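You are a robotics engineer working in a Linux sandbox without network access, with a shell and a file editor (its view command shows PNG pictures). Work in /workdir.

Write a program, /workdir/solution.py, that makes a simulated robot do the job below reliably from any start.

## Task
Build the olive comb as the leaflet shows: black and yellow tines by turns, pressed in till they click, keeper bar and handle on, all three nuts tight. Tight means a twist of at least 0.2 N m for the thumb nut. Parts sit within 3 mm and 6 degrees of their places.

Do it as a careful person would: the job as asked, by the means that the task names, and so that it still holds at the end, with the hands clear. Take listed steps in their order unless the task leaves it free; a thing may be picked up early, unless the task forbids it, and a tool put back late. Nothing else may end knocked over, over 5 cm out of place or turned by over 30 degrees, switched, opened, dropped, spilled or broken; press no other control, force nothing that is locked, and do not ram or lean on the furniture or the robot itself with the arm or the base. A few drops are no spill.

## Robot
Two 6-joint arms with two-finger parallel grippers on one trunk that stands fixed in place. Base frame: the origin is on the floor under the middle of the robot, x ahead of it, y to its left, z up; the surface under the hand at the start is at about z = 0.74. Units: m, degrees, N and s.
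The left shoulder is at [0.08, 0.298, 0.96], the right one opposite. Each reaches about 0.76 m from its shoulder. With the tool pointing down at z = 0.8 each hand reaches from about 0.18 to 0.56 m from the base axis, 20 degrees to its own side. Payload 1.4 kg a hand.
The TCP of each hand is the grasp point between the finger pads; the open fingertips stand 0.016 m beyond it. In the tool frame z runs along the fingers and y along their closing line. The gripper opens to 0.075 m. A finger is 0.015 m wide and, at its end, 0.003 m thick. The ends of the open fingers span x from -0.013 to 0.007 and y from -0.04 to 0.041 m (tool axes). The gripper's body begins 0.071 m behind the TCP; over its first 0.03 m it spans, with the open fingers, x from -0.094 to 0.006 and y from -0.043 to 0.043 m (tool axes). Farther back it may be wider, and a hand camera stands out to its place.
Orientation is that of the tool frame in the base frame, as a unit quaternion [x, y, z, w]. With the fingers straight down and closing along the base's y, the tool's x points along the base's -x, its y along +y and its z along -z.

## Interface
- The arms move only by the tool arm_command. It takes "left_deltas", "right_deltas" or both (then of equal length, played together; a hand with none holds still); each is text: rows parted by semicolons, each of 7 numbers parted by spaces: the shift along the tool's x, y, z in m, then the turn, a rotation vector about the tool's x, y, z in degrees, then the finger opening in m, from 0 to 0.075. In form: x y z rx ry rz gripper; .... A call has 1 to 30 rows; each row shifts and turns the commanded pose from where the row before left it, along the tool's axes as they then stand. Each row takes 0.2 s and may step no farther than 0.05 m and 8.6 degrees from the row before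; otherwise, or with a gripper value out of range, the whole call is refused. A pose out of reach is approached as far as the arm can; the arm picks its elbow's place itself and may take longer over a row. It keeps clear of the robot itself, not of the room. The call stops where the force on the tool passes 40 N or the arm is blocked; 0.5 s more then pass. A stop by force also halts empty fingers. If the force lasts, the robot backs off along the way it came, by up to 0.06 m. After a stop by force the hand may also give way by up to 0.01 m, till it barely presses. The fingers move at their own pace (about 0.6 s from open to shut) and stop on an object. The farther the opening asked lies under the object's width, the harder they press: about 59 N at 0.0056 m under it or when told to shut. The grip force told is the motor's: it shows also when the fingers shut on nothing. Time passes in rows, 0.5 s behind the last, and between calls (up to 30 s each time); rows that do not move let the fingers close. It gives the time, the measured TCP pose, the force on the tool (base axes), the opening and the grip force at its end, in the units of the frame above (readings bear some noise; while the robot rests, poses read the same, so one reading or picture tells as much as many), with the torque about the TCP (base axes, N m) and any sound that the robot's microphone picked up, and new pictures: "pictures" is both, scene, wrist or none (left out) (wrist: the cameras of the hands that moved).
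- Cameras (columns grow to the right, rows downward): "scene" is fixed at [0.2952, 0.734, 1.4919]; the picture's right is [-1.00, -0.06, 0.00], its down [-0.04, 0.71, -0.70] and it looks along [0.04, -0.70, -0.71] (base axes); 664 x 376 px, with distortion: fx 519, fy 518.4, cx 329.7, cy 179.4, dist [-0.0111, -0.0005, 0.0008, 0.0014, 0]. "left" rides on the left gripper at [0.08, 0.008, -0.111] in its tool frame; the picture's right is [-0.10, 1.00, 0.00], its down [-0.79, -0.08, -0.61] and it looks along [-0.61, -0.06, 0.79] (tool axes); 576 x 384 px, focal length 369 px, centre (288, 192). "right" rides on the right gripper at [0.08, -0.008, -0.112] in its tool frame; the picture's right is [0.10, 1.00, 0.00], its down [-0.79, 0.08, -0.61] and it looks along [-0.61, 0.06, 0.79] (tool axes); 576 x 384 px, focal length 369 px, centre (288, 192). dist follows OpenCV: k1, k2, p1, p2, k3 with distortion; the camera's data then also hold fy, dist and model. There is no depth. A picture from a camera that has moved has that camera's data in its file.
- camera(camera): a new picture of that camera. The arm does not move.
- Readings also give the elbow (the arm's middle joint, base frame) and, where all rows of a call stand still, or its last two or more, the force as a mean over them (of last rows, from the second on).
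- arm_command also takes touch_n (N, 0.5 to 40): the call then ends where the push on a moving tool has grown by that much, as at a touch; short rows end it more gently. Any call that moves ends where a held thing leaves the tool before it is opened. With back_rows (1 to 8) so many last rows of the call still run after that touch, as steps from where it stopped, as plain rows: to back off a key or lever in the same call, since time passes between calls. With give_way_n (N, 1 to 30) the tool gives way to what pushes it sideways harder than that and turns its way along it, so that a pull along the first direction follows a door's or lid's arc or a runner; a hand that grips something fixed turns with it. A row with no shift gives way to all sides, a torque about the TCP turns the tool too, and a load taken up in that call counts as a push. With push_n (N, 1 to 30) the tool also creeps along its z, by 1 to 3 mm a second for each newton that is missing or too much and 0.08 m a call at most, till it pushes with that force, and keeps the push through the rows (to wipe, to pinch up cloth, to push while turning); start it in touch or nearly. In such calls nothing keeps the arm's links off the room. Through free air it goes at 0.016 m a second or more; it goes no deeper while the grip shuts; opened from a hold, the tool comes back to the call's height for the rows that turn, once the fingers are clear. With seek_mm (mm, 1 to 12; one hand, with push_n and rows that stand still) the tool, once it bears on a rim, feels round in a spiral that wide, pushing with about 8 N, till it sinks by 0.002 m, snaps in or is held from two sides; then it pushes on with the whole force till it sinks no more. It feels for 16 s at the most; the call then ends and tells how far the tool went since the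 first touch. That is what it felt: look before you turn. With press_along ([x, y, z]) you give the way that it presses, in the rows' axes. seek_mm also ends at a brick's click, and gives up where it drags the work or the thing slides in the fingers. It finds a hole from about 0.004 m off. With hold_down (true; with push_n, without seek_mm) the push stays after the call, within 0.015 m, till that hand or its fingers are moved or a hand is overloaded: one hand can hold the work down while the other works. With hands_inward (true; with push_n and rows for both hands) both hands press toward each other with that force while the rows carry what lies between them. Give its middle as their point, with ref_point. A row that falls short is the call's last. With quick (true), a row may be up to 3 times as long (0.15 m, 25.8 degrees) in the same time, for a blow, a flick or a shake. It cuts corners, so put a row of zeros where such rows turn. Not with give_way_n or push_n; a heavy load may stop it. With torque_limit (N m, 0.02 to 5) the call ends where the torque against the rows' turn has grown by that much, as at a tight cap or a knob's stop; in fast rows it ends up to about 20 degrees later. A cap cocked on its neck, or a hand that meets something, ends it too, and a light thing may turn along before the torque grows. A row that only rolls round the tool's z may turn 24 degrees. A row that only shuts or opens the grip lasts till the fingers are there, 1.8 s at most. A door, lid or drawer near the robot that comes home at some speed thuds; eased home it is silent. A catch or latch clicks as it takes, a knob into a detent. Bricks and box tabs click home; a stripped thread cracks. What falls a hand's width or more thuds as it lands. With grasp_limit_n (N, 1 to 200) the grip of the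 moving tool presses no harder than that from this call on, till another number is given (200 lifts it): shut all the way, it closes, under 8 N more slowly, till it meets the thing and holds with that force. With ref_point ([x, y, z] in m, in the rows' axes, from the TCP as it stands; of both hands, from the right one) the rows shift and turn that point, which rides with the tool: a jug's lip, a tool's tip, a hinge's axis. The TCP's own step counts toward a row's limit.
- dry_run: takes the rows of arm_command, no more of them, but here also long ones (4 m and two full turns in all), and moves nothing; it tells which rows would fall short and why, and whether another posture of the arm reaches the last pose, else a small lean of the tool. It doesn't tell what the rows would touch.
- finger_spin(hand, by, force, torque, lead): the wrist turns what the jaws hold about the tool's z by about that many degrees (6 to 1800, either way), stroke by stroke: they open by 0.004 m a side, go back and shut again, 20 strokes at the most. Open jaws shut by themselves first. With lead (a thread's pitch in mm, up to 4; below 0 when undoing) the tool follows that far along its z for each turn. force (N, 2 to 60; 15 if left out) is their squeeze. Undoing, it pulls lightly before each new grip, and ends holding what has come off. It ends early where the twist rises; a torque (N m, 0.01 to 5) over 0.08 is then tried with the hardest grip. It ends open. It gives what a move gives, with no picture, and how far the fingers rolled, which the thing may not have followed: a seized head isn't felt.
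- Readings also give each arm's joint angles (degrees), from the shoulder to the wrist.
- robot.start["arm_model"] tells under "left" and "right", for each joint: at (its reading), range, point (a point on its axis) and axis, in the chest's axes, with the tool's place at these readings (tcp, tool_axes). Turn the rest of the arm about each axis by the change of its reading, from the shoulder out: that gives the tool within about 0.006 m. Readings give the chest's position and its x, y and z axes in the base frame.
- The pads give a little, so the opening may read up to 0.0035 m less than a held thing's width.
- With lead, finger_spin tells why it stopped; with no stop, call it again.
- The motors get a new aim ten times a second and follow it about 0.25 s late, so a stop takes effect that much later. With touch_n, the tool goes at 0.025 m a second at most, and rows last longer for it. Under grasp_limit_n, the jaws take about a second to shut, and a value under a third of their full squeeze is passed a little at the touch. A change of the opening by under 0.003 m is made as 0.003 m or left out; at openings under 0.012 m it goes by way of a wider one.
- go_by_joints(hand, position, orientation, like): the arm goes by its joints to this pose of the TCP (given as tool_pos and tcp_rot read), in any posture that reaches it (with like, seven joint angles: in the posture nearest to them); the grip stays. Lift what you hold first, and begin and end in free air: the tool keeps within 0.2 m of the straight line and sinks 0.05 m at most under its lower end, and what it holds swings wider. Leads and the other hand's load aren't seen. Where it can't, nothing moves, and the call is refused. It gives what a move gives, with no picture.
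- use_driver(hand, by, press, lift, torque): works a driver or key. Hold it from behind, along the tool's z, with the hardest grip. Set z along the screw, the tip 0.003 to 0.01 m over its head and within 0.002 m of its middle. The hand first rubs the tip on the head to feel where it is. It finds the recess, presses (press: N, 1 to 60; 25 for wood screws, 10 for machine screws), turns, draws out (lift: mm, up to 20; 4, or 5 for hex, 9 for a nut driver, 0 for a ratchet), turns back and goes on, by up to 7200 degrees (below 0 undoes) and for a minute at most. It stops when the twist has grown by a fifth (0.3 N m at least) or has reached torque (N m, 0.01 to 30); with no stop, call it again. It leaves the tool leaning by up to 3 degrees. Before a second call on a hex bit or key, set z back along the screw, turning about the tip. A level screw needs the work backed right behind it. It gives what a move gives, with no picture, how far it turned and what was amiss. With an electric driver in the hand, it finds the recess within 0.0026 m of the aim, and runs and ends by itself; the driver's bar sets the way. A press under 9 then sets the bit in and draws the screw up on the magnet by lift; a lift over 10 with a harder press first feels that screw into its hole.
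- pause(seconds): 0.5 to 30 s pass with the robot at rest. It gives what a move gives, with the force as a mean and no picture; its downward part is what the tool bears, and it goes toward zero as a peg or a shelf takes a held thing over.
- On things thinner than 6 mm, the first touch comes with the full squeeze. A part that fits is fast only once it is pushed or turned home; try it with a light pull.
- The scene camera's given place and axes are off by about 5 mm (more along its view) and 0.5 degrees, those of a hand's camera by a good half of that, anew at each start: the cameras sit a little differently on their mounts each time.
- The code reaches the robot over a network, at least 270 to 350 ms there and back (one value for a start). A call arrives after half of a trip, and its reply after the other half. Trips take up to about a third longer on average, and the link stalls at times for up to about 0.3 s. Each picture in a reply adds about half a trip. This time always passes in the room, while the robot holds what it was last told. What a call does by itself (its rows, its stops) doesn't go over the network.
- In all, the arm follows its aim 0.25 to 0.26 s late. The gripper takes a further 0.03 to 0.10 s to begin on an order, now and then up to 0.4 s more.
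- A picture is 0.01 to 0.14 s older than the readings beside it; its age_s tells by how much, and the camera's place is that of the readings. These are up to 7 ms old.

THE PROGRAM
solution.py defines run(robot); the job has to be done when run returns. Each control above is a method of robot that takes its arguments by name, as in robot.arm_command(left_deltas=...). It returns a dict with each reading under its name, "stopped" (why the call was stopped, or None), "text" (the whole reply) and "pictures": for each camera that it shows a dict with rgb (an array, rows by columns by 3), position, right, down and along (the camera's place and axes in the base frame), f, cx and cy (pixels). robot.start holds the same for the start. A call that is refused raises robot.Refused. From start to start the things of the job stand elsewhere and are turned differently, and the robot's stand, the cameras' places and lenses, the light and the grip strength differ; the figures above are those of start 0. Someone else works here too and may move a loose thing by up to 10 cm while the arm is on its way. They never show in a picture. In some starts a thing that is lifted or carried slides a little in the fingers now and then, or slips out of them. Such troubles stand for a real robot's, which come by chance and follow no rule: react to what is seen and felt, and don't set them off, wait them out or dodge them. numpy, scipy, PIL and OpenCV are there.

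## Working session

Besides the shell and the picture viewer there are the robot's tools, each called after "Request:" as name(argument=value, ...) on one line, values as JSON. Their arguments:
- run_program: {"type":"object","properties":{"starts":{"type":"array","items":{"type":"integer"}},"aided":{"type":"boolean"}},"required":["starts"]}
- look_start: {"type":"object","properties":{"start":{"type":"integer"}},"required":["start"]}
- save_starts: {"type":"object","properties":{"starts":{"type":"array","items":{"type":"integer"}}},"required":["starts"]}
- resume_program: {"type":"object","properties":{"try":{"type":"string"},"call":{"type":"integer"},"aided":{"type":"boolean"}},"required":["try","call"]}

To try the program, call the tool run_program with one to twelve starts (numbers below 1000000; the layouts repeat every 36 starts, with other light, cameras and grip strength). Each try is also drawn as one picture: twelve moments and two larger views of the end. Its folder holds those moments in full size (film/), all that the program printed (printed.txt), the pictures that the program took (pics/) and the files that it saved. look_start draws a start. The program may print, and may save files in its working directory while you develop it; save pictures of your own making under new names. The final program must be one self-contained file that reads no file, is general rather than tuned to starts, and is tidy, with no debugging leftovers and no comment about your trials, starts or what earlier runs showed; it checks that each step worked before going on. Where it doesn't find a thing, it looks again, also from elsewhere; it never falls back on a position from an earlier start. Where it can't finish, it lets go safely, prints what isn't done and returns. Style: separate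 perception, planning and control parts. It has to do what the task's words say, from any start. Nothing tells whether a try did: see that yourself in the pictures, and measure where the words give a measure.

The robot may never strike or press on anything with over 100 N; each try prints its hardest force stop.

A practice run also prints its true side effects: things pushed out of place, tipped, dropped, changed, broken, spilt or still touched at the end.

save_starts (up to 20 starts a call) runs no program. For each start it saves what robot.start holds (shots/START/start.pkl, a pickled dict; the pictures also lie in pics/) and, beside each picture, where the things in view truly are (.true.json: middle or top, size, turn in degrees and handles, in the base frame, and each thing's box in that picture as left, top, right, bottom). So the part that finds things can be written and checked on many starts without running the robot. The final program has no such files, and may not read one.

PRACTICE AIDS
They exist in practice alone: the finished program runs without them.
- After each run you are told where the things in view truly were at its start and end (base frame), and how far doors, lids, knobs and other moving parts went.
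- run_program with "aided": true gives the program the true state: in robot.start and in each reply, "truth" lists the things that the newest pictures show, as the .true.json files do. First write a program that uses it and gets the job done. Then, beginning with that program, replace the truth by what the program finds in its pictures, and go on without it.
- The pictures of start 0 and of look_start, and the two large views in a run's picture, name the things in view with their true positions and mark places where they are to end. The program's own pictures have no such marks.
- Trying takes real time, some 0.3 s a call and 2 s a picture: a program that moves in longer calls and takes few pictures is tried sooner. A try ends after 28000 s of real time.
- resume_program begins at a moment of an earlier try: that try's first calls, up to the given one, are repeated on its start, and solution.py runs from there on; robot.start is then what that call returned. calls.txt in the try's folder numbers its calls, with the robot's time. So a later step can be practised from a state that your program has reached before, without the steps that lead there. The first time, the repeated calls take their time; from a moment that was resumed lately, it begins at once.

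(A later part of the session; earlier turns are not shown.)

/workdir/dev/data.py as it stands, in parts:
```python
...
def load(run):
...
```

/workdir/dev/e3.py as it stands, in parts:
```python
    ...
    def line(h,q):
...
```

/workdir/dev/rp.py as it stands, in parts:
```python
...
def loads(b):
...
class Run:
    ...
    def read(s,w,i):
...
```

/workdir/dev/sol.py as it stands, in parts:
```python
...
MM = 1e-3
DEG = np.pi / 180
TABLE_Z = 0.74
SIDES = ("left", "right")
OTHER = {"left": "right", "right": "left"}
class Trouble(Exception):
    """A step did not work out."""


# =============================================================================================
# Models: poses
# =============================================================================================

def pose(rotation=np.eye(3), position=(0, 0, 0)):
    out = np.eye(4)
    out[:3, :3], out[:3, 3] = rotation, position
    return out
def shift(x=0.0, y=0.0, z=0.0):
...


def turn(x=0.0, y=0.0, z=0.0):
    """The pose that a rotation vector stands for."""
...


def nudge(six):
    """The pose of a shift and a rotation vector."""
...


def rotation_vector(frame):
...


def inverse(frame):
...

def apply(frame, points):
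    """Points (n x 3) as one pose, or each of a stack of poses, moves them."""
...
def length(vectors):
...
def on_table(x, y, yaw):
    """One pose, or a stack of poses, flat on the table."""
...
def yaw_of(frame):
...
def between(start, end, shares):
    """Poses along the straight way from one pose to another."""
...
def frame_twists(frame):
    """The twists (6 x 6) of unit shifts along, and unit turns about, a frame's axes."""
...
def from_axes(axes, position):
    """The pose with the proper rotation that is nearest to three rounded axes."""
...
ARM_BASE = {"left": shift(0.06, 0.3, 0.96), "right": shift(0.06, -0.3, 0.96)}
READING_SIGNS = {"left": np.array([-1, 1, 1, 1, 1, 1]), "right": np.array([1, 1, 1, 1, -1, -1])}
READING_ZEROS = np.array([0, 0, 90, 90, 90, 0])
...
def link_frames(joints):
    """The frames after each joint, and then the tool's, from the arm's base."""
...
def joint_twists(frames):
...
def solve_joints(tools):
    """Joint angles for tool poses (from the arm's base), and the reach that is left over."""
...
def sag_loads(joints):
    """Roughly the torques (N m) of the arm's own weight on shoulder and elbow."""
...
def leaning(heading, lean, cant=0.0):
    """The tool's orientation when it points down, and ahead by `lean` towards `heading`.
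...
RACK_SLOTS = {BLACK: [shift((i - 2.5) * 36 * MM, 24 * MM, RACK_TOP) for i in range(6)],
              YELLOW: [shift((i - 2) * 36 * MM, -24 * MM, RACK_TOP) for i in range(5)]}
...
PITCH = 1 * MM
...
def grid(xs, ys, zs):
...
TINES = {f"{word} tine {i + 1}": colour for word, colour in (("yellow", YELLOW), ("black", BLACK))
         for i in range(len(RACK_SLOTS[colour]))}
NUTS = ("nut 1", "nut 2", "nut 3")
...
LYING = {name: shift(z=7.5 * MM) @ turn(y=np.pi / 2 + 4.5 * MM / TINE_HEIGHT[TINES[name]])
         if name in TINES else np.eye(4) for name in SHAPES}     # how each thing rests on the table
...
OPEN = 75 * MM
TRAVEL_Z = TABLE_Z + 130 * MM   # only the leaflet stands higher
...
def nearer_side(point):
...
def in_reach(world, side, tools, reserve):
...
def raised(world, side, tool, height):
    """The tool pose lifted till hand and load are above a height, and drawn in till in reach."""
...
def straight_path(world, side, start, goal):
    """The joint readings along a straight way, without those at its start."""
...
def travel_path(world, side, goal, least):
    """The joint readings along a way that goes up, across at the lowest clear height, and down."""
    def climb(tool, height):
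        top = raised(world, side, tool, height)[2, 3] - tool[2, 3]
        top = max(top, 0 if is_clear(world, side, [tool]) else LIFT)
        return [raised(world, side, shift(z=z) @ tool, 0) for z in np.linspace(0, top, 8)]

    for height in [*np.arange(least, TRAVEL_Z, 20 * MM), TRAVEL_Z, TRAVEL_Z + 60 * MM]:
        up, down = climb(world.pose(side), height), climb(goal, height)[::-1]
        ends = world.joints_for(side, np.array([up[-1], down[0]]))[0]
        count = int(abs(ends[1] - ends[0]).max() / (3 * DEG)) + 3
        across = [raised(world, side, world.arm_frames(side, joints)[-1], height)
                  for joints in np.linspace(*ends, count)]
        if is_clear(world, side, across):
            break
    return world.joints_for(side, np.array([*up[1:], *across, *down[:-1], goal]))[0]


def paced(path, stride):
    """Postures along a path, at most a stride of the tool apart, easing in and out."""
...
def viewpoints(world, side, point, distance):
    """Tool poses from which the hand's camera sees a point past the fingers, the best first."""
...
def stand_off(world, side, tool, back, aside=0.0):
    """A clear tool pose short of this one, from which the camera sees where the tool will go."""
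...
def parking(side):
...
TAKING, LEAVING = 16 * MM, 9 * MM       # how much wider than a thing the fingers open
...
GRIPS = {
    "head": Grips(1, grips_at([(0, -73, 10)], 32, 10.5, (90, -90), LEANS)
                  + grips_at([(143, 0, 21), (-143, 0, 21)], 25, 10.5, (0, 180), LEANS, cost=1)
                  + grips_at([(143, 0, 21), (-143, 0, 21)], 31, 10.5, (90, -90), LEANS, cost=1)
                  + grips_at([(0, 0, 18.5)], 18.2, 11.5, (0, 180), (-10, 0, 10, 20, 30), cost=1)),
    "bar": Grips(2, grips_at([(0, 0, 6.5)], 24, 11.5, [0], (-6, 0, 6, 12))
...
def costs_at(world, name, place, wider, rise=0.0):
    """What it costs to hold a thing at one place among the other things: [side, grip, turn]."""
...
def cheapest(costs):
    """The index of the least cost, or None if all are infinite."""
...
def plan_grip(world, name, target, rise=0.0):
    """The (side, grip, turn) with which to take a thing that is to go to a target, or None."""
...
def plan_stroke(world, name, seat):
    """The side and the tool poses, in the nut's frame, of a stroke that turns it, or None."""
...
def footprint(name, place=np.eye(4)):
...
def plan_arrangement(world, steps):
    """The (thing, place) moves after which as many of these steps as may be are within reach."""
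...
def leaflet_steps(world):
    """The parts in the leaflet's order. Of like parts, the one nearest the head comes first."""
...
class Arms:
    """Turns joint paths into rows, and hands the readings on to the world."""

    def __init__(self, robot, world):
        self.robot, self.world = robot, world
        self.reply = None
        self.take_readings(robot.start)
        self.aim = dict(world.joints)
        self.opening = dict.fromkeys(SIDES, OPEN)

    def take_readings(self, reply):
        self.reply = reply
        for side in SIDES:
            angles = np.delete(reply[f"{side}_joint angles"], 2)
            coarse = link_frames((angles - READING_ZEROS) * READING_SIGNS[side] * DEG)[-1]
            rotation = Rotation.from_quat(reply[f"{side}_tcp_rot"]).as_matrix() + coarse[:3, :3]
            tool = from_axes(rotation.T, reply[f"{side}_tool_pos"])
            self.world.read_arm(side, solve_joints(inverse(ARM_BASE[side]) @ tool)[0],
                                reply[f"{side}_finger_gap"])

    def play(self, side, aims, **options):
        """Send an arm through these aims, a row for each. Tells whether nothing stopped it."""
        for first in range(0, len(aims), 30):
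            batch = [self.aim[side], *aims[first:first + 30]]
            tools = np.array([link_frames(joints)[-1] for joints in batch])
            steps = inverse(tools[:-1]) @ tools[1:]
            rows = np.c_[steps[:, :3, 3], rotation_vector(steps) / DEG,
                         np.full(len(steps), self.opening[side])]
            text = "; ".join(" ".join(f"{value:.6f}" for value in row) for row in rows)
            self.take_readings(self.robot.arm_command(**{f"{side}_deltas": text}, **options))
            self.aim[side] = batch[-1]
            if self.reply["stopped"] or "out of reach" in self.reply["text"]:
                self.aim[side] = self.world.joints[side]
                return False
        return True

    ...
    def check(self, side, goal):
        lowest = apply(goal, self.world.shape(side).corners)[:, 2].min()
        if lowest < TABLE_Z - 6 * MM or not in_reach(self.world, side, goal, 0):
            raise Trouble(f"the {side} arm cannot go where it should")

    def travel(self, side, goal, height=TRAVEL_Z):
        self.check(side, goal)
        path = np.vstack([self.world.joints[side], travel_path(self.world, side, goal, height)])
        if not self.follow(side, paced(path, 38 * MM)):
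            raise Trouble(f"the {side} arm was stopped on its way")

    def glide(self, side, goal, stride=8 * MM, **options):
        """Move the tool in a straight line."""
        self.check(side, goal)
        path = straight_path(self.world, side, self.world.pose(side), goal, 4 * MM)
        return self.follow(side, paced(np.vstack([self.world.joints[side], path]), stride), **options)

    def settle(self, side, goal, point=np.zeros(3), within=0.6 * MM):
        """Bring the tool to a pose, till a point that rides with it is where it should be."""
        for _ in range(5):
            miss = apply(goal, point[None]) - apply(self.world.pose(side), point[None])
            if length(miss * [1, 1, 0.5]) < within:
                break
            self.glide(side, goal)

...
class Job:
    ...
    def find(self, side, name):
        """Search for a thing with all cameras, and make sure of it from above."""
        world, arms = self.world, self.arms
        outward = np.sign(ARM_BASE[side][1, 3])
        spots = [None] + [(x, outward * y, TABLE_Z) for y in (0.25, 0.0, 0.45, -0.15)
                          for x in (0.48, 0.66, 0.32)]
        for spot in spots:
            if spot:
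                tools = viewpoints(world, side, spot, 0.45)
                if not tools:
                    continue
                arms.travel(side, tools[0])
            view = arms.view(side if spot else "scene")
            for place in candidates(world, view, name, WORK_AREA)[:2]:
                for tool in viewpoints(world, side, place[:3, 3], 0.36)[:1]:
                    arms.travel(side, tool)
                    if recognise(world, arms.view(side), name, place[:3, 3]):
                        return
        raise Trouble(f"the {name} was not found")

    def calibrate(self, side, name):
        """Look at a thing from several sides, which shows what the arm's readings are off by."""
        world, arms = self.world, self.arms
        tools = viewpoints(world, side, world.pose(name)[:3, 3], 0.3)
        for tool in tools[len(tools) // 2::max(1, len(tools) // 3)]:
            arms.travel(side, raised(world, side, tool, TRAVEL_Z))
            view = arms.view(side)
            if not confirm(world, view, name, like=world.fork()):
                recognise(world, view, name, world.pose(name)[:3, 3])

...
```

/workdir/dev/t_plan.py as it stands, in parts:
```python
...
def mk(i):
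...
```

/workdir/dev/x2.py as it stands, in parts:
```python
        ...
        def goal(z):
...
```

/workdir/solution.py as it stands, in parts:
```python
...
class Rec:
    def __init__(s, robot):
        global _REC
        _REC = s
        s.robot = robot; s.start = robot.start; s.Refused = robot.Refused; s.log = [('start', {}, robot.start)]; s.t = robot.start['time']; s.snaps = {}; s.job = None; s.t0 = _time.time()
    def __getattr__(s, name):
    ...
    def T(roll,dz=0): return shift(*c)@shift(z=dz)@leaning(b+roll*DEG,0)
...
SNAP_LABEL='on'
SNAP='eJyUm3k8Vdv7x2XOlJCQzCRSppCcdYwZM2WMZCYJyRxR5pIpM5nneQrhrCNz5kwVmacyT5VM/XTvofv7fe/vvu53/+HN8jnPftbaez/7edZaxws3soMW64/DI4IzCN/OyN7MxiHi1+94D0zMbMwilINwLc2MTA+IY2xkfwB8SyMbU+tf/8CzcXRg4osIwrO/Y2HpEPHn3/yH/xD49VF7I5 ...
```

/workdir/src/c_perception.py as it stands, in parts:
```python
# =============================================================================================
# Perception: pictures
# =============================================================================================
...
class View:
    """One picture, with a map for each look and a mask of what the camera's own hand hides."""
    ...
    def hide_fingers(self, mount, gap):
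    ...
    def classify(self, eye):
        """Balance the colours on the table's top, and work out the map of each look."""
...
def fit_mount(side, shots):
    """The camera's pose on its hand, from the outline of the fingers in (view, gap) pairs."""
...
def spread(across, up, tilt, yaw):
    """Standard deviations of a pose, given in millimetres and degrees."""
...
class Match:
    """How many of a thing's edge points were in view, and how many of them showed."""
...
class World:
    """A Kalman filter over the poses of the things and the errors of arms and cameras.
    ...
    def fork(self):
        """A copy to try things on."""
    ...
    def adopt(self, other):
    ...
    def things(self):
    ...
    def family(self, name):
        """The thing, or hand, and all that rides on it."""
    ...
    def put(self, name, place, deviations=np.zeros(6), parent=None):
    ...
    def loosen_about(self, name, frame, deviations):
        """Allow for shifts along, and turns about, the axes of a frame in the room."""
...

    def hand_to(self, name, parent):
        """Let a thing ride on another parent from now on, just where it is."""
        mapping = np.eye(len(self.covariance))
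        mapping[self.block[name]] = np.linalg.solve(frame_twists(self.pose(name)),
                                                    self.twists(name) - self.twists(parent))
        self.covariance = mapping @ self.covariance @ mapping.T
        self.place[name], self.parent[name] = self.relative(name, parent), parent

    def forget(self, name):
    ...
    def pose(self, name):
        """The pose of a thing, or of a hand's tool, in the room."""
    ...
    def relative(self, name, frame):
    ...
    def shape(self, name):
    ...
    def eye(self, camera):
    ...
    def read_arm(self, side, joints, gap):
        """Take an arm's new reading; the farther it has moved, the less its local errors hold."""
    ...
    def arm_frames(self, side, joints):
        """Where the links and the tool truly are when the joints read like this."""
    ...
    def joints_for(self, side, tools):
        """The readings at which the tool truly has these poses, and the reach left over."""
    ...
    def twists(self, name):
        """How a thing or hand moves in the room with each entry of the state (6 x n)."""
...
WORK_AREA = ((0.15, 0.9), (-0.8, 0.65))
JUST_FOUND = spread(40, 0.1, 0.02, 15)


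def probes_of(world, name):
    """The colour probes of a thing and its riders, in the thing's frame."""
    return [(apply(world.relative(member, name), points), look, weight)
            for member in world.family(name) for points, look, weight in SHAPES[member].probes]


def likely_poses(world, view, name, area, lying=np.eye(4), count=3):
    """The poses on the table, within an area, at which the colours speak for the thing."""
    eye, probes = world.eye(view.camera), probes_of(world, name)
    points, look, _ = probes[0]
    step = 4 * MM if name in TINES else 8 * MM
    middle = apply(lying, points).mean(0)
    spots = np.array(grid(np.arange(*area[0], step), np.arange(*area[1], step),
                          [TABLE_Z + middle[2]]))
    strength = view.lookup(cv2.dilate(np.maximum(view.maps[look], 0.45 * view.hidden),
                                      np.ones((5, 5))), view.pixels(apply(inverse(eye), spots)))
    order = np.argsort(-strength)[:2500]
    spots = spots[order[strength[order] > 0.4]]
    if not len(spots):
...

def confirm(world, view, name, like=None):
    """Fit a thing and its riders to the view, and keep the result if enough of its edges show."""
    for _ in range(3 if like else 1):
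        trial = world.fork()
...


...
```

```bash
cd /workdir && export OMP_NUM_THREADS=1 && python - <<'EOF'
def sub(f,a,b):
    s=open(f).read(); assert s.count(a)>=1,(f,a); open(f,'w').write(s.replace(a,b,1))
f='src/c_perception.py'
s=open(f).read()
i=s.index('def confirm(world')
s=s[:i]+'''def fitted(world, view, name, rounds):
    """A fork of the world with a thing and its riders fitted to the view, and how they match."""
    trial = None
    for _ in range(rounds):
        like, trial = trial, world.fork()
        match = sum(trial.fit(view, trial.family(name), like).values(), Match())
    return trial, match


def is_sound(name, match):
    return match.share > (0.5 if name == "handle" else 0.62) and match.shown >= 10


def track(world, view, name):
    """Bring a thing's pose up to date, also if it was nudged or has slid in the fingers.

    Tells whether it shows about where it should, or None if too little of it is in view.
    """
    trial, match = fitted(world, view, name, 2)
    if match.share < 0.85:
        loose, parent = world.fork(), world.parent[name]
        if parent in SIDES:
            loose.loosen_about(name, world.pose(parent), SLID)
        else:
            loose.jostle(name, NUDGED)
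        other, better = fitted(loose, view, name, 3)
        if better.share > match.share + 0.08:
            trial, match = other, better
    if is_sound(name, match):
        world.adopt(trial)
        return True
    return None if match.expected < 20 else False


def candidates(world, view, name, area):
    """Likely poses of a thing on the table, but for those that another nut takes up."""
    taken = [world.pose(nut)[:2, 3] for nut in NUTS
             if name in NUTS and nut != name and nut in world.place]
    return [place for score, place in likely_poses(world, view, name, area, 3 + len(taken))
            if score > (0.7 if name in NUTS else 0.5)
            and all(length(place[:2, 3] - spot) > 22 * MM for spot in taken)]


def recognise(world, view, name, near):
    """Search the view for a thing that lies on the table somewhere near a spot."""
    area = [(middle - 0.14, middle + 0.14) for middle in near[:2]]
    for place in candidates(world, view, name, area):
        trial = world.fork()
        trial.put(name, place)
        trial.jostle(name, JUST_FOUND)
        trial, match = fitted(trial, view, name, 3)
        if is_sound(name, match):
            world.adopt(trial)
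            return True
    return False


def find_leaflet(world, view):
    """Note the leaflet, which faces the robot from behind the head, to keep clear of it."""
    world.put("leaflet", np.eye(4))
    area = ((world.pose("head")[0, 3], 1.1), WORK_AREA[1])
    places = [place for score, place in likely_poses(world, view, "leaflet", area, 5)
              if score > 0.4 and place[0, 1] > 0.7]
    world.forget("leaflet")
    if places:
        world.put("leaflet", places[0])
'''
open(f,'w').write(s)
sub(f,"JUST_FOUND = spread(40, 0.1, 0.02, 15)\n","""JUST_FOUND = spread(40, 0.1, 0.02, 15)
NUDGED = spread(8, 0, 0, 4)
TOUCHED = spread(1.5, 0, 0, 0.6)
SEATED = spread(0.3, 0.2, 0.3, 0)
GRIPPED = np.array([0.7 * MM, 0.2 * MM, 0.7 * MM, 0.3 * DEG, 0.8 * DEG, 0.3 * DEG])
SLID = np.array([4 * MM, 0, 4 * MM, 0, 8 * DEG, 0])
""")
sub(f,"def likely_poses(world, view, name, area, lying=np.eye(4), count=3):","def likely_poses(world, view, name, area, count):")
sub(f,"    points, look, _ = probes[0]\n","    (points, look, _), lying = probes[0], LYING[name]\n")
sub(f,'''    def hand_to(self, name, parent):
        """Let a thing ride on another parent from now on, just where it is."""
        mapping = np.eye(len(self.covariance))
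        mapping[self.block[name]] = np.linalg.solve(frame_twists(self.pose(name)),
                                                    self.twists(name) - self.twists(parent))
        self.covariance = mapping @ self.covariance @ mapping.T
        self.place[name], self.parent[name] = self.relative(name, parent), parent
''','''    def jostle(self, name, deviations):
        """Allow for shifts and turns of a thing on the table."""
        self.loosen_about(name, shift(*self.pose(name)[:3, 3]),
                          deviations * [1, 1, 1, 1, 1, name not in NUTS])

    def clasp(self, name, side, hold, deviations):
        """Let a thing ride in a hand, whose pads centre it and square it to their faces."""
        off = self.relative(name, side) @ hold
        in_hand = shift(off[0, 3], 0, off[2, 3]) @ turn(y=rotation_vector(off)[1]) @ inverse(hold)
        self.put(name, in_hand, parent=side)
        self.loosen_about(name, self.pose(side), deviations)

    def held(self, side):
        """The thing in a hand, or None."""
        return next((name for name in self.things() if self.parent[name] == side), None)
''')
sub('src/a_geometry.py','''    """A step did not work out."""
''','''    """A step did not work out."""


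class Lost(Trouble):
    """A thing is not where it was taken to be."""

    def __init__(self, name):
        super().__init__(f"the {name} is not where it was")
        self.name = name
''')
sub('src/d_planning.py','''    """The joint readings along a way that goes up, across at the lowest clear height, and down."""''','''    """The joint readings along three legs: up, across at the lowest clear height, and down."""''')
sub('src/d_planning.py','''    return world.joints_for(side, np.array([*up[1:], *across, *down[:-1], goal]))[0]''','''    return [world.joints_for(side, np.array(leg))[0] for leg in (up[1:], across, [*down[:-1], goal])]''')
EOF
cat > src/f_control.py <<'EOF'


# =============================================================================================
# Control
# =============================================================================================

STIFFNESS = np.array([80, 80, 80, 40, 10, 10.0])    # N m per radian that a joint is off its aim
FULL_GRIP = 200


def friction(joints):
    """How far a moving joint trails its aim."""
    return np.array([0.12, 0.05 + 0.035 * abs(sag_loads(joints)[0]), 0.15, 0.1, 0.15, 0.2]) * DEG


def rows_through(aims, quick):
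    """The shifts and turns that lead from aim to aim, none of them longer than a row may be."""
    rows = []
    for start, end in itertools.pairwise(link_frames(joints)[-1] for joints in aims):
        step = inverse(start) @ end
        size = max(length(step[:3, 3]) / 0.049, length(rotation_vector(step)) / (8.55 * DEG))
        tools = between(start, end, np.linspace(0, 1, int(size / (3 if quick else 1)) + 2))
        steps = inverse(tools[:-1]) @ tools[1:]
        rows += list(np.c_[steps[:, :3, 3], rotation_vector(steps) / DEG])
    return rows


class Arms:
    """Turns joint paths into rows, and hands the readings on to the world.

    An arm's aim is ahead of the wanted posture by its joints' friction, the way that they last
    moved, and by a bias that is learnt from where the arm comes to rest.
    """

    def __init__(self, robot, world):
        self.robot, self.world = robot, world
        self.reply = None
        self.take_readings(robot.start)
        self.aim = dict(world.joints)
        self.bias = dict.fromkeys(SIDES, np.zeros(6))
        self.way = dict.fromkeys(SIDES, np.zeros(6))
        self.opening = dict.fromkeys(SIDES, OPEN)

    def take_readings(self, reply):
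        self.reply = reply
        for side in SIDES:
            angles = np.delete(reply[f"{side}_joint angles"], 2)
            coarse = link_frames((angles - READING_ZEROS) * READING_SIGNS[side] * DEG)[-1]
            rotation = Rotation.from_quat(reply[f"{side}_tcp_rot"]).as_matrix() + coarse[:3, :3]
            tool = from_axes(rotation.T, reply[f"{side}_tool_pos"])
            self.world.read_arm(side, solve_joints(inverse(ARM_BASE[side]) @ tool)[0],
                                reply[f"{side}_finger_gap"])

    def view(self, camera):
        view = View(camera, self.robot.camera(camera=camera)["pictures"][camera])
        if camera in SIDES:
            view.hide_fingers(self.world.mount[camera], self.world.gap[camera])
        view.classify(self.world.eye(camera))
        return view

    def play(self, side, aims, **options):
        """Send an arm through these aims. Tells whether nothing stopped it."""
        rows = rows_through([self.aim[side], *aims], options.get("quick"))
        for first in range(0, len(rows), 30):
            text = "; ".join(" ".join(f"{value:.6f}" for value in (*row, self.opening[side]))
                             for row in rows[first:first + 30])
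            self.take_readings(self.robot.arm_command(**{f"{side}_deltas": text}, **options))
            if self.reply["stopped"] or "out of reach" in self.reply["text"]:
                self.aim[side], self.bias[side] = self.world.joints[side], np.zeros(6)
                self.way[side] = np.zeros(6)
                self.mind_load(side)
                return False
        self.aim[side] = aims[-1]
        self.mind_load(side)
        return True

    def mind_load(self, side):
        name = self.world.held(side)
        if name and self.world.gap[side] < 0.5 * GRIPS[name].widths.min():
            x, y, _ = self.world.pose(name)[:3, 3]
            self.world.put(name, on_table(x, y, 0) @ LYING[name])
            raise Lost(name)

    def follow(self, side, path, free=True, **options):
        """Play a path. If it ends in free air, learn from the miss."""
        now, aims = self.world.joints[side], []
        for joints in path:
            moving = abs(joints - now) > 0.04 * DEG
            self.way[side] = np.where(moving, np.sign(joints - now), self.way[side])
            now = np.where(moving, joints, now)
            aims.append(joints + self.bias[side] + self.way[side] * friction(joints))
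        arrived = self.play(side, aims, **options)
        if arrived and free:
            miss = np.clip(path[-1] - self.world.joints[side], -DEG, DEG)
            self.bias[side] = np.clip(self.bias[side] + 0.7 * miss, -3 * DEG, 3 * DEG)
        return arrived

    def check(self, side, goal):
        lowest = apply(goal, self.world.shape(side).corners)[:, 2].min()
        if lowest < TABLE_Z - 6 * MM or not in_reach(self.world, side, goal, 0):
            raise Trouble(f"the {side} arm cannot go where it should")

    def park(self, side):
        if length(self.world.pose(side)[:3, 3] - parking(side)[:3, 3]) > 60 * MM:
            self.travel(side, parking(side), alone=False)

    def travel(self, side, goal, least=TRAVEL_Z, alone=True):
        """Go over the things to a pose, no lower than a height, with the other arm out of the way."""
        self.check(side, goal)
        if alone:
            self.park(OTHER[side])
        path = [self.world.joints[side]]
        for leg, stride in zip(travel_path(self.world, side, goal, least), (24, 38, 16)):
            if abs(leg[-1] - path[-1]).max() > 0.02 * DEG:
                path += list(paced(np.vstack([path[-1], leg]), stride * MM))
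        if not self.follow(side, path[1:] or path):
            raise Trouble(f"the {side} arm was stopped on its way")

    def glide(self, side, goal, stride=8 * MM, **options):
        """Move the tool in a straight line."""
        self.check(side, goal)
        path = straight_path(self.world, side, self.world.pose(side), goal)
        return self.follow(side, paced(np.vstack([self.world.joints[side], path]), stride), **options)

    def miss(self, side, goal, point=np.zeros(3)):
        """How far a point that rides with the tool is from where it would be at a goal."""
        return (apply(self.world.pose(side), point[None]) - apply(goal, point[None]))[0]

    def settle(self, side, goal, within, point=np.zeros(3)):
        """Bring the tool to a pose, till a point that rides with it is where it should be."""
        for _ in range(5):
            if length(self.miss(side, goal, point) * [1, 1, 0.5]) < within:
                break
            self.glide(side, goal)

    def set_fingers(self, side, opening, squeeze=FULL_GRIP):
        self.opening[side] = opening
        self.play(side, [self.aim[side]] * 2, grasp_limit_n=squeeze)

    def leverage(self, side, point):
        """How far the aim has to be ahead for each newton of a push down at a point."""
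        frames = self.world.arm_frames(side, self.world.joints[side])
        down = np.array([0, 0, -1.0])
        return joint_twists(frames).T @ np.r_[down, np.cross(point, down)] / STIFFNESS

    def press(self, side, point, force):
        """Push straight down at a point and ease off again. Tells whether something clicked."""
        ahead = force * self.leverage(side, point)
        shares = (0.15, 0.3, 0.45, 0.6, 0.75, 0.9, 1, 1, 1, 0.75, 0.5, 0.25, 0.1, 0)
        self.play(side, [self.aim[side] + share * ahead for share in shares])
        return any(sound in self.reply["text"] for sound in ("snap", "click"))
EOF
cat > src/g_job.py <<'EOF'


# =============================================================================================
# Job: looking for things
# =============================================================================================

class Lookout:
    """Moves the cameras to find things."""

    def __init__(self, world, arms):
        self.world, self.arms = world, arms

    def survey(self):
        """Find all things, and what the cameras and the arms' readings are off by."""
        world, arms = self.world, self.arms
        for side in SIDES:
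            over_table = shift(0.35, ARM_BASE[side][1, 3], 0.97) @ leaning(0, 0)
            arms.travel(side, over_table, alone=False)
            world.mount[side] = fit_mount(side, [(arms.view(side), world.gap[side])])
            arms.park(side)
        scene = arms.view("scene")
        world.put("head", np.eye(4))
        world.put("head", [*candidates(world, scene, "head", WORK_AREA), on_table(0.4, 0, 0)][0])
        find_leaflet(world, scene)
        self.find("head", scene, "right")
        self.calibrate("right", "head")
        for name in ("bar", "handle", *NUTS):
            world.put(name, np.eye(4))
            self.find(name, scene)
        world.put("rack", np.eye(4))
        for colour, slots in RACK_SLOTS.items():
            for tine, slot in zip((t for t in TINES if TINES[t] == colour), slots):
                world.put(tine, slot, spread(0.2, 0.1, 0.5, 0), "rack")
        self.find("rack", scene, "left")
        self.calibrate("left", "rack")
        self.calibrate("left", "head")
        spots = np.vstack([footprint(name, world.pose(name)) for name in world.things()])[:, :2]
        world.table = (spots.min(0), spots.max(0))

    def calibrate(self, side, name):
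        """Look at a thing from several sides, which shows what the arm's readings are off by."""
        world, arms = self.world, self.arms
        tools = viewpoints(world, side, world.pose(name)[:3, 3], 0.3)
        for tool in tools[len(tools) // 2::max(1, len(tools) // 3)]:
            arms.travel(side, raised(world, side, tool, TRAVEL_Z))
            view = arms.view(side)
            if not track(world, view, name):
                recognise(world, view, name, world.pose(name)[:3, 3])

    def view_of(self, point, distance, side=None):
        """A view of a point from a hand's camera, or None."""
        side = side or nearer_side(point)
        for farther in (1, 1.3, 1.7):
            for tool in viewpoints(self.world, side, point, distance * farther):
                self.arms.travel(side, tool)
                return self.arms.view(side)
        return None

    def searching_views(self, first, side):
        yield first
        for arm in SIDES:
            if not self.world.held(arm):
                self.arms.park(arm)
        yield self.arms.view("scene")
        for y, x in grid((-0.2, -0.45, 0.1, 0.35), (0.48, 0.66, 0.32), [TABLE_Z]):
            yield self.view_of(np.array([x, y, TABLE_Z]), 0.45, side)

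    def find(self, name, first, side=None):
        """Search for a thing in a first view and then all over, and make sure of it from near."""
        for view in filter(None, self.searching_views(first, side)):
            for place in candidates(self.world, view, name, WORK_AREA)[:2]:
                near = self.view_of(place[:3, 3], 0.34, side)
                if near and recognise(self.world, near, name, place[:3, 3]):
                    return
        raise Trouble(f"the {name} was not found")

    def find_again(self, name):
        side = next((side for side in SIDES if self.world.held(side)), None)
        spot = self.world.pose(name)[:3, 3]
        view = self.view_of(spot, 0.42, side)
        if not (view and (track(self.world, view, name) or recognise(self.world, view, name, spot))):
            self.find(name, view, side)

    def check(self, side, name, surely=True):
        """Look at a thing, and at what the hand holds, from where the hand is."""
        view = self.arms.view(side)
        if self.world.held(side):
            track(self.world, view, self.world.held(side))
        if not track(self.world, view, name) and surely:
            raise Lost(name)


# =============================================================================================
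# Job: the steps
# =============================================================================================

CARRY_Z = TABLE_Z + 15 * MM
HOVER = 5 * MM


class Job:
    def __init__(self, robot):
        self.world = World(robot.start["pictures"]["scene"])
        self.arms = Arms(robot, self.world)
        self.lookout = Lookout(self.world, self.arms)
        self.steps = []

    def take(self, name, choice):
        """Grip a thing as planned, and lift it free."""
        world, arms, grips = self.world, self.arms, GRIPS[name]
        side, grip, turned = SIDES[choice[0]], choice[1], grips.turns[choice[2]]
        hold, width, base = grips.tools[grip, 0], grips.widths[grip], world.parent[name] or name

        def tool():
            return world.pose(name) @ turned @ hold

        arms.travel(side, raised(world, side, stand_off(world, side, tool(), 70 * MM), 0))
        arms.opening[side] = width + TAKING
        self.lookout.check(side, base)
        arms.travel(side, tool(), TABLE_Z)
        self.lookout.check(side, base, surely=False)
        if length(arms.miss(side, tool())) > 7 * MM:
            raise Lost(base)
        arms.settle(side, tool(), 1.2 * MM)
        before = world.pose(name) @ turned
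        arms.set_fingers(side, 0)
        world.jostle(base, TOUCHED)
        if abs(world.gap[side] - width + MM) > 3 * MM:
            arms.set_fingers(side, width + TAKING)
            raise Lost(base)
        world.put(name, before)
        world.clasp(name, side, hold, GRIPPED)
        return side, grip

    def lower(self, side, grip, base, seat, rise):
        """Bring the held thing over its seat on another, and let it down as far as it goes.

        Returns how far it stays above the seat.
        """
        world, arms, name = self.world, self.arms, self.world.held(side)
        costs = costs_at(world, name, world.pose(base) @ seat, LEAVING, rise)
        choice = cheapest(costs[SIDES.index(side), grip])
        if not choice:
            raise Trouble(f"the place of the {name} is out of reach")
        seat = seat @ GRIPS[name].turns[choice]

        def tool(height):
            return shift(z=height) @ world.pose(base) @ seat @ inverse(world.place[name])

        if base:
            back, aside = (25 * MM, 45 * MM) if name == "bar" else (55 * MM, 0)
            arms.travel(side, stand_off(world, side, tool(rise + HOVER), back, aside), CARRY_Z)
            self.lookout.check(side, base)
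        arms.travel(side, tool(rise + HOVER), CARRY_Z)
        if base:
            arms.settle(side, tool(rise + HOVER), 1.5 * MM, world.place[name][:3, 3])
            self.lookout.check(side, base, surely=False)
            arms.settle(side, tool(rise + HOVER), 0.7 * MM, world.place[name][:3, 3])
        for height in [*np.arange(rise - 10 * MM, 8 * MM, -22 * MM), -MM]:
            arms.glide(side, tool(height), 6 * MM, free=False)
            above = arms.miss(side, tool(0))[2]
            if above > height + 5 * MM:
                break
        return above

    def let_go(self, side, grip, base, place):
        """Open the fingers, and note where the thing now is."""
        world, name = self.world, self.world.held(side)
        world.put(name, place, SEATED if base else np.zeros(6), base)
        world.jostle(base or name, TOUCHED if base else NUDGED)
        self.arms.set_fingers(side, GRIPS[name].widths[grip] + LEAVING)

    def shift_on_table(self, name, place):
        choice = plan_grip(self.world, name, place)
        if not choice:
            raise Trouble(f"the {name} cannot be moved")
        side, grip = self.take(name, choice)
        self.lower(side, grip, None, place, 0.0)
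        self.let_go(side, grip, None, place)

    def arrange(self):
        for name, place in plan_arrangement(self.world, self.steps):
            self.shift_on_table(name, place)
            self.lookout.find_again(name)

    def fit(self, step):
        world, arms, name = self.world, self.arms, step.name
        choice = plan_grip(world, name, world.pose("head") @ step.seat, step.rise)
        if not choice:
            self.arrange()
            raise Trouble(f"the {name} was out of reach")
        side, grip = self.take(name, choice)
        for _ in range(4):
            above = self.lower(side, grip, "head", step.seat, step.rise)
            if above < (6.5 * MM if name in TINES else 10 * MM if name in NUTS else 4 * MM):
                break
            world.jostle("head", TOUCHED)
            arms.glide(side, shift(z=step.rise + HOVER - above) @ world.pose(side))
        else:
            raise Trouble(f"the {name} does not go in")
        if name in TINES and not any(arms.press(side, world.pose(name)[:3, 3], force)
                                     for force in (21, 28, 34)):
            raise Trouble(f"the {name} does not click")
        self.let_go(side, grip, "head", shift(z=6.5 * MM if name in NUTS else 0) @ step.seat)

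    def tighten(self, step):
        world, arms, name = self.world, self.arms, step.name
        for count in range(60):
            if count % 4 == 0:
                plan = plan_stroke(world, name, world.pose("head") @ step.seat)
                side, holds = plan
                if count == 0:
                    arms.travel(side, stand_off(world, side, world.pose(name) @ holds[0], 55 * MM))
                    arms.opening[side] = 36 * MM
                else:
                    arms.travel(side, stand_off(world, side, world.pose(name) @ holds[0], 55 * MM),
                                TABLE_Z)
                self.lookout.check(side, "head")
                arms.travel(side, world.pose(name) @ holds[0], TABLE_Z)
                arms.settle(side, world.pose(name) @ holds[0], MM)
            arms.set_fingers(side, 0, 15)
            path = world.joints_for(side, world.pose(name) @ holds)[0]
            if not arms.follow(side, path[1:], free=False, torque_limit=0.15):
                return side, holds
            world.place[name] = shift(z=-PITCH * (len(holds) - 1) / 24) @ world.place[name]
            world.jostle("head", TOUCHED)
            arms.set_fingers(side, 36 * MM)
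            arms.follow(side, path[-2::-1], quick=True)
EOF
cat > dev/rec.py <<'EOF'

# ---------------- dev only
import pickle, time as _time, traceback, base64, zlib
np.set_printoptions(precision=2, suppress=True, linewidth=200)
_OUT = []
_REC = None
def say(*a):
    _OUT.append('[%d %.0f] ' % (len(_REC.log) - 1, _REC.t) + ' '.join(('%.2f' % x) if isinstance(x, float) else str(x) for x in a))
class Rec:
    def __init__(s, robot):
        global _REC
        _REC = s
        s.robot = robot; s.start = robot.start; s.Refused = robot.Refused; s.log = [('start', {}, robot.start)]; s.t = robot.start['time']; s.snaps = {}; s.job = None; s.t0 = _time.time()
    def __getattr__(s, name):
        def f(**kw):
            r = getattr(s.robot, name)(**kw)
            k = dict(r); s.t = r.get('time', s.t)
            if r.get('pictures'):
                k['pictures'] = {c: {**p, 'rgb': None} for c, p in r['pictures'].items()}
                if s.job: k['world'] = zlib.compress(pickle.dumps(s.job.world.__dict__), 1)
            if s.job: k['aim_before'] = dict(s.job.arms.aim)
            k['real'] = _time.time() - s.t0
            s.log.append((name, kw, k))
            extra = [l for l in r['text'].split('\n') if not l.startswith(('time', 'left', 'right', 'chest', 'stops so', 'stopped'))]
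            if name != 'camera' and (extra or r.get('stopped')): say('  TEXT', r.get('stopped') or '', '|'.join(extra)[:300])
            return r
        return f
    def snap(s, label):
        j = s.job
        s.snaps[label] = (len(s.log) - 1 + SNAP_BASE * (s.start['time'] > 0), zlib.compress(pickle.dumps((j.world.__dict__, {k: v for k, v in j.arms.__dict__.items() if k not in ('robot', 'world', 'reply')}, {k: v for k, v in j.__dict__.items() if k not in ('arms', 'world', 'lookout', 'hands')})), 1))
        say('SNAP', label)
    def save(s):
        say('real time', _time.time() - s.t0, 'cpu', _time.process_time(), 'pictures', sum(len(r.get('pictures') or ()) for _, _, r in s.log))
        pickle.dump(s.log, open('log.pkl', 'wb')); pickle.dump(s.snaps, open('snaps.pkl', 'wb')); open('out.txt', 'w').write('\n'.join(_OUT) + '\n')
_fitted = fitted
_M = []
def fitted(*a, **k):
    t, m = _fitted(*a, **k); _M.append('%d/%d' % (m.shown, m.expected)); return t, m
def _seeing(f):
    def g(world, view, name, *a, **k):
        before = world.place[name]; _M.clear()
        tool = world.pose(view.camera)
        ok = f(world, view, name, *a, **k); d = inverse(before) @ world.place[name]
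        say('  ' + f.__name__, view.camera, name, ok, *_M, (d[:3, 3] / MM).round(1), (rotation_vector(d) / DEG).round(1), 'arm', ((world.pose(view.camera) - tool)[:3, 3] / MM).round(1))
        return ok
    return g
track, recognise = _seeing(track), _seeing(recognise)
def _moving(f):
    def g(self, side, goal, *a, **k):
        r = f(self, side, goal, *a, **k)
        say('   ', f.__name__, side[0], (goal[:3, 3] / MM).round(), 'lean %d' % round(np.arccos(-goal[2, 2]) / DEG), 'miss', (self.miss(side, goal) / MM).round(1), 'bias', (self.bias[side] / DEG).round(1), 'F', self.reply[side + '_contact_force'], 'gap %.1f' % (self.world.gap[side] / MM))
        return r
    return g
Arms.travel, Arms.glide = _moving(Arms.travel), _moving(Arms.glide)
def _short(x):
    if isinstance(x, np.ndarray): return '(%.3f %.3f %d)' % (x[0, 3], x[1, 3], yaw_of(x) / DEG) if x.shape == (4, 4) else str(x.round(3)) if x.size < 7 else 'arr%d' % len(x)
    if isinstance(x, Step): return x.name
    if isinstance(x, (tuple, list)): return '(' + ' '.join(map(_short, x)) + ')'
    return '%.4f' % x if isinstance(x, float) else str(x)[:30]
def _traced(f):
    def g(self, *a, **k):
        say('>', f.__name__, *map(_short, a))
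        r = f(self, *a, **k)
        if r is not None: say('<', f.__name__, _short(r))
        return r
    return g
for _c, _names in ((Job, 'take lower let_go shift_on_table arrange tighten wiggle put_back rake'), (Lookout, 'find_again'), (Arms, 'press')):
    for _n in _names.split():
        if hasattr(_c, _n): setattr(_c, _n, _traced(getattr(_c, _n)))
def truth(name, near=None):
    for _, _, r in _REC.log[::-1]:
        if r.get('pictures'):
            ts = [t for t in r.get('truth') or [] if name in t['name']]
            if near is not None: ts = sorted(ts, key=lambda t: length(np.array(t['centre']) - near))[:1]
            return [(t['centre'], t['yaw'], t['tilt']) for t in ts]
def run(robot):
    rec = Rec(robot)
    try:
        resumed = robot.start.get('time', 1) > 0
        if resumed:
            first = robot.start if 'left_tool_pos' in robot.start else robot.pause(seconds=0.5)
            rec.start = {**first, 'pictures': {'scene': dict(right=[1, 0, 0], down=[0, 1, 0], along=[0, 0, 1], position=[0, 0, 0])}}
        job = rec.job = Job(rec)
        if SNAP and resumed:
            w, a, j = pickle.loads(zlib.decompress(base64.b64decode(SNAP)))
            job.world.__dict__.update(w); job.arms.__dict__.update(a); job.__dict__.update(j)
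        main(job, rec, SNAP_LABEL if resumed else None)
    except Exception:
        say(traceback.format_exc()); print(_OUT[-1][-200:])
    finally:
        rec.save()
EOF
sed -i "s/s.t = robot.start\['time'\]/s.t = robot.start.get('time', 0)/" dev/rec.py
cat > build.py <<'EOF'
# build.py [final | devmain [run snaplabel]]
import glob,sys,pickle,zlib,base64
s=''.join(open(f).read() for f in sorted(glob.glob('/workdir/src/*.py'))).rstrip()+'\n'
open('/workdir/dev/sol.py','w').write(s)
if len(sys.argv)>1:
    if sys.argv[1]!='final':
        snap=label=None;n=0
        if len(sys.argv)>2:
            label=sys.argv[3];n,b=pickle.load(open(glob.glob(f'/workdir/runs/{sys.argv[2]}/snaps.pkl')[0],'rb'))[label];snap=base64.b64encode(b).decode();print('resume at call',n)
        s+=open('/workdir/dev/rec.py').read()+open(f'/workdir/dev/{sys.argv[1]}.py').read()+f'\nSNAP_LABEL={label!r}\nSNAP={snap!r}\nSNAP_BASE={n}\n'
    compile(s,'s','exec')
    open('/workdir/solution.py','w').write(s)
EOF
cat > dev/x4.py <<'EOF'
def main(job, rec, label):
    w, a = job.world, job.arms
    def attempt(f, *args):
        for _ in range(3):
            try: return f(*args)
            except Trouble as t:
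                say('TROUBLE', t); rec.snap('trouble%d' % len(rec.log))
                if any(w.held(h) for h in SIDES): raise
                if isinstance(t, Lost): job.lookout.find_again(t.name)
        raise Trouble('gave up')
    if not label:
        job.lookout.survey(); job.steps = leaflet_steps(w); rec.snap('surveyed')
        attempt(job.arrange)
    while job.steps:
        s = job.steps[0]; rec.snap(s.name)
        attempt(job.fit, s)
        if s.name in NUTS:
            rec.snap('turn ' + s.name)
            h, holds = job.tighten(s); rec.snap('snug ' + s.name)
            a.view(h); say(truth('nut', w.pose(s.name)[:3, 3]), truth('bar'), w.place[s.name][2, 3] / MM)
            a.set_fingers(h, .036)
        job.steps.pop(0)
EOF
python - <<'EOF'
f='/workdir/src/g_job.py';s=open(f).read()
s=s.replace('''        for y, x in grid((-0.2, -0.45, 0.1, 0.35), (0.48, 0.66, 0.32), [TABLE_Z]):
            yield self.view_of(np.array([x, y, TABLE_Z]), 0.45, side)''','''        for y, x, z in grid((-0.2, -0.45, 0.1, 0.35), (0.48, 0.66, 0.32), [TABLE_Z]):
            yield self.view_of(np.array([x, y, z]), 0.45, side)''');open(f,'w').write(s)
EOF
python build.py x4
cat > dev/fake2.py <<'EOF'
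# kinematic dry test with perception stubbed out
import sys,pickle,numpy as np,os,time
sys.path.insert(0,'/workdir');sys.path.insert(0,'/workdir/dev')
import t_plan
import solution as S
from scipy.spatial.transform import Rotation as R
i=int(sys.argv[1]);w0=t_plan.mk(i);os.chdir('/tmp')
class F:
    class Refused(Exception): pass
    def __init__(s,i):
        s.start=pickle.load(open(f'/workdir/shots/{i}/start.pkl','rb'));s.r=dict(s.start);s.T={h:S.pose(R.from_quat(s.r[h+'_tcp_rot']).as_matrix(),s.r[h+'_tool_pos']) for h in S.SIDES};s.n=0
    def arm_command(s,**k):
        s.r['stopped']=None;s.r['text']='snap'
        for h in S.SIDES:
            if h+'_deltas' in k:
                rows=np.array([[float(x) for x in r.split()] for r in k[h+'_deltas'].split(';')]);m=3 if k.get('quick') else 1
                assert np.linalg.norm(rows[:,:3],axis=1).max()<.05*m and np.linalg.norm(rows[:,3:6],axis=1).max()<8.6*m and len(rows)<=30
                for r in rows: s.T[h]=s.T[h]@S.nudge(np.r_[r[:3],r[3:6]*S.DEG])
                q=S.solve_joints(S.inverse(S.ARM_BASE[h])@s.T[h])[0];g=rows[-1,6]
                if g>0: s.r[h+'_finger_gap']=g;s.g=g
                else: s.r[h+'_finger_gap']=s.g-.016
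                s.r.update({h+'_tool_pos':s.T[h][:3,3],h+'_tcp_rot':R.from_matrix(s.T[h][:3,:3]).as_quat(),h+'_joint angles':np.insert(q/S.DEG*S.READING_SIGNS[h]+S.READING_ZEROS,2,0)})
                s.r['time']+=.2*len(rows)+.9
        if 'torque_limit' in k:
            s.n+=1
            if s.n%20==0: s.r['stopped']='torque'
        return {**s.r,'pictures':{}}
    def camera(s,camera): s.r['time']+=.5;return {'text':'','pictures':{camera:s.start['pictures'][camera]}}
def survey(self):
    for n in w0.things(): self.world.put(n,w0.place[n],parent=w0.parent[n])
    self.world.table=w0.table
S.Lookout.survey=survey;S.track=lambda *a:True
S.run(F(i))
EOF
time python dev/fake2.py 20; grep -v "TEXT" /tmp/out.txt | cut -c1-110 | awk 'NR<45 || /SNAP|TROUB|real/'
```

```text
 in attempt
    try: return f(*args)
                ~^^^^^^^
  File "/workdir/solution.py", line 1844, in fit
    raise Trouble(f"the {name} does not go in")
solution.Trouble: the bar does not go in

[0 0] SNAP surveyed
[0 0] > arrange
[0 0] > shift_on_table head (0.439 0.080 -120)
[0 0] > take head (0 6 0)
[1 3]     travel r [ 200. -500. 1000.] lean 0 miss [0.3 0.3 1.4] bias [ 0.1  0.2  0.1 -0.  -0.1  0.1] F [0.8, 
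[3 12]     travel l [536. -26. 804.] lean 48 miss [-1.1  1.  -4.4] bias [ 0.1 -0.3 -0.1  0.1 -0.1 -0.1] F [-0.
[5 14]     travel l [588. -22. 757.] lean 48 miss [ 0.1 -0.1 -0.6] bias [-0.1 -0.4  0.1 -0.1  0.1  0.1] F [-0.
[7 16] < take (left 6)
[7 16] > lower left 6 None (0.439 0.080 -120) 0.0000
[8 21]     travel l [369. 121. 761.] lean 48 miss [-0.5  0.5  0.6] bias [-0.1 -0.3 -0.1  0.   0.1  0.2] F [-0.
[9 23]     glide l [369. 121. 755.] lean 48 miss [ 1.7 -1.2  1.3] bias [-0.1 -0.3 -0.1  0.   0.1  0.2] F [-0.2
[9 23] < lower 0.0003
[9 23] > let_go left 6 None (0.439 0.080 -120)
[10 24] > find_again head
[11 29]     travel l [ 333.  150. 1000.] lean 12 miss [ 0.  -0.6  1.1] bias [-0.1 -0.3  0.1 -0.1  0.2  0.2] F 
[12 29] SNAP yellow tine 5
[12 29] > take yellow tine 5 (0 2 7)
[13 32]     travel l [371. 237. 864.] lean 22 miss [-0.6  0.7 -0.8] bias [-0.1 -0.2 -0.1  0.  -0.1 -0.1] F [-0
[15 36]     travel l [397. 236. 799.] lean 22 miss [-0.5 -0.3 -0.4] bias [-0.1 -0.3 -0.1  0.1  0.1  0.1] F [-0
[17 38] < take (left 2)
[17 38] > lower left 2 head (-0.080 0.000 0) 0.0110
[18 43]     travel l [458. 155. 873.] lean 22 miss [-0.4 -0.6 -0.6] bias [ 0.  -0.3 -0.1  0.1  0.1  0.2] F [-0
[20 47]     travel l [478. 150. 822.] lean 22 miss [-0.1  0.2 -0.4] bias [-0.1 -0.3 -0.1  0.1  0.2  0.2] F [-0
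[22 49]     glide l [478. 150. 805.] lean 22 miss [ 0.1  0.4 -0.1] bias [-0.1 -0.3 -0.1  0.1  0.2  0.2] F [-0.
[22 49] < lower -0.0011
[22 49] > press left [0.48 0.15 0.76] 21
[23 53] < press True
[23 53] > let_go left 2 head (-0.080 0.000 0)
[24 54] SNAP yellow tine 4
[24 54] > take yellow tine 4 (0 2 7)
[25 59]     travel l [382. 271. 864.] lean 22 miss [0.2 0.2 0.5] bias [-0.1 -0.3 -0.1  0.1  0.2  0.2] F [-0.2,
[27 63]     travel l [409. 270. 799.] lean 22 miss [-0.   0.1 -0. ] bias [-0.1 -0.3 -0.1  0.1  0.2  0.2] F [-0
[29 65] < take (left 2)
[29 65] > lower left 2 head (-0.040 0.000 0) 0.0110
[30 70]     travel l [438. 121. 874.] lean 22 miss [ 0.   0.  -0.3] bias [ 0.  -0.3 -0.1  0.1 -0.1 -0.1] F [-0
[32 74]     travel l [458. 115. 823.] lean 22 miss [-0.2 -0.2 -0.3] bias [-0.1 -0.3 -0.1  0.1  0.1  0.1] F [-0
[34 76]     glide l [458. 115. 806.] lean 22 miss [ 0.4  0.8 -0.1] bias [-0.1 -0.3 -0.1  0.1  0.1  0.1] F [-0.
[34 76] < lower -0.0011
[34 76] > press left [0.46 0.12 0.76] 21
[35 80] < press True
[35 80] > let_go left 2 head (-0.040 0.000 0)
[36 81] SNAP yellow tine 3
[36 81] > take yellow tine 3 (0 2 7)
[37 86]     travel l [394. 306. 864.] lean 22 miss [0.1 0.1 0.5] bias [-0.1 -0.3 -0.1  0.1  0.1  0.2] F [-0.2,
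[48 109] SNAP yellow tine 2
[60 137] SNAP yellow tine 1
[72 167] SNAP black tine 6
[89 199] SNAP black tine 5
[106 233] SNAP black tine 4
[123 267] SNAP black tine 3
[145 312] SNAP black tine 2
[162 349] SNAP black tine 1
[185 395] SNAP bar
[260 532] TROUBLE the bar does not go in
[260 532] SNAP trouble261
    main(job, rec, SNAP_LABEL if resumed else None)
[260 532] real time 31.68 cpu 32.35 pictures 60
real	0m32.608s
user	0m31.573s
sys	0m0.861s
```

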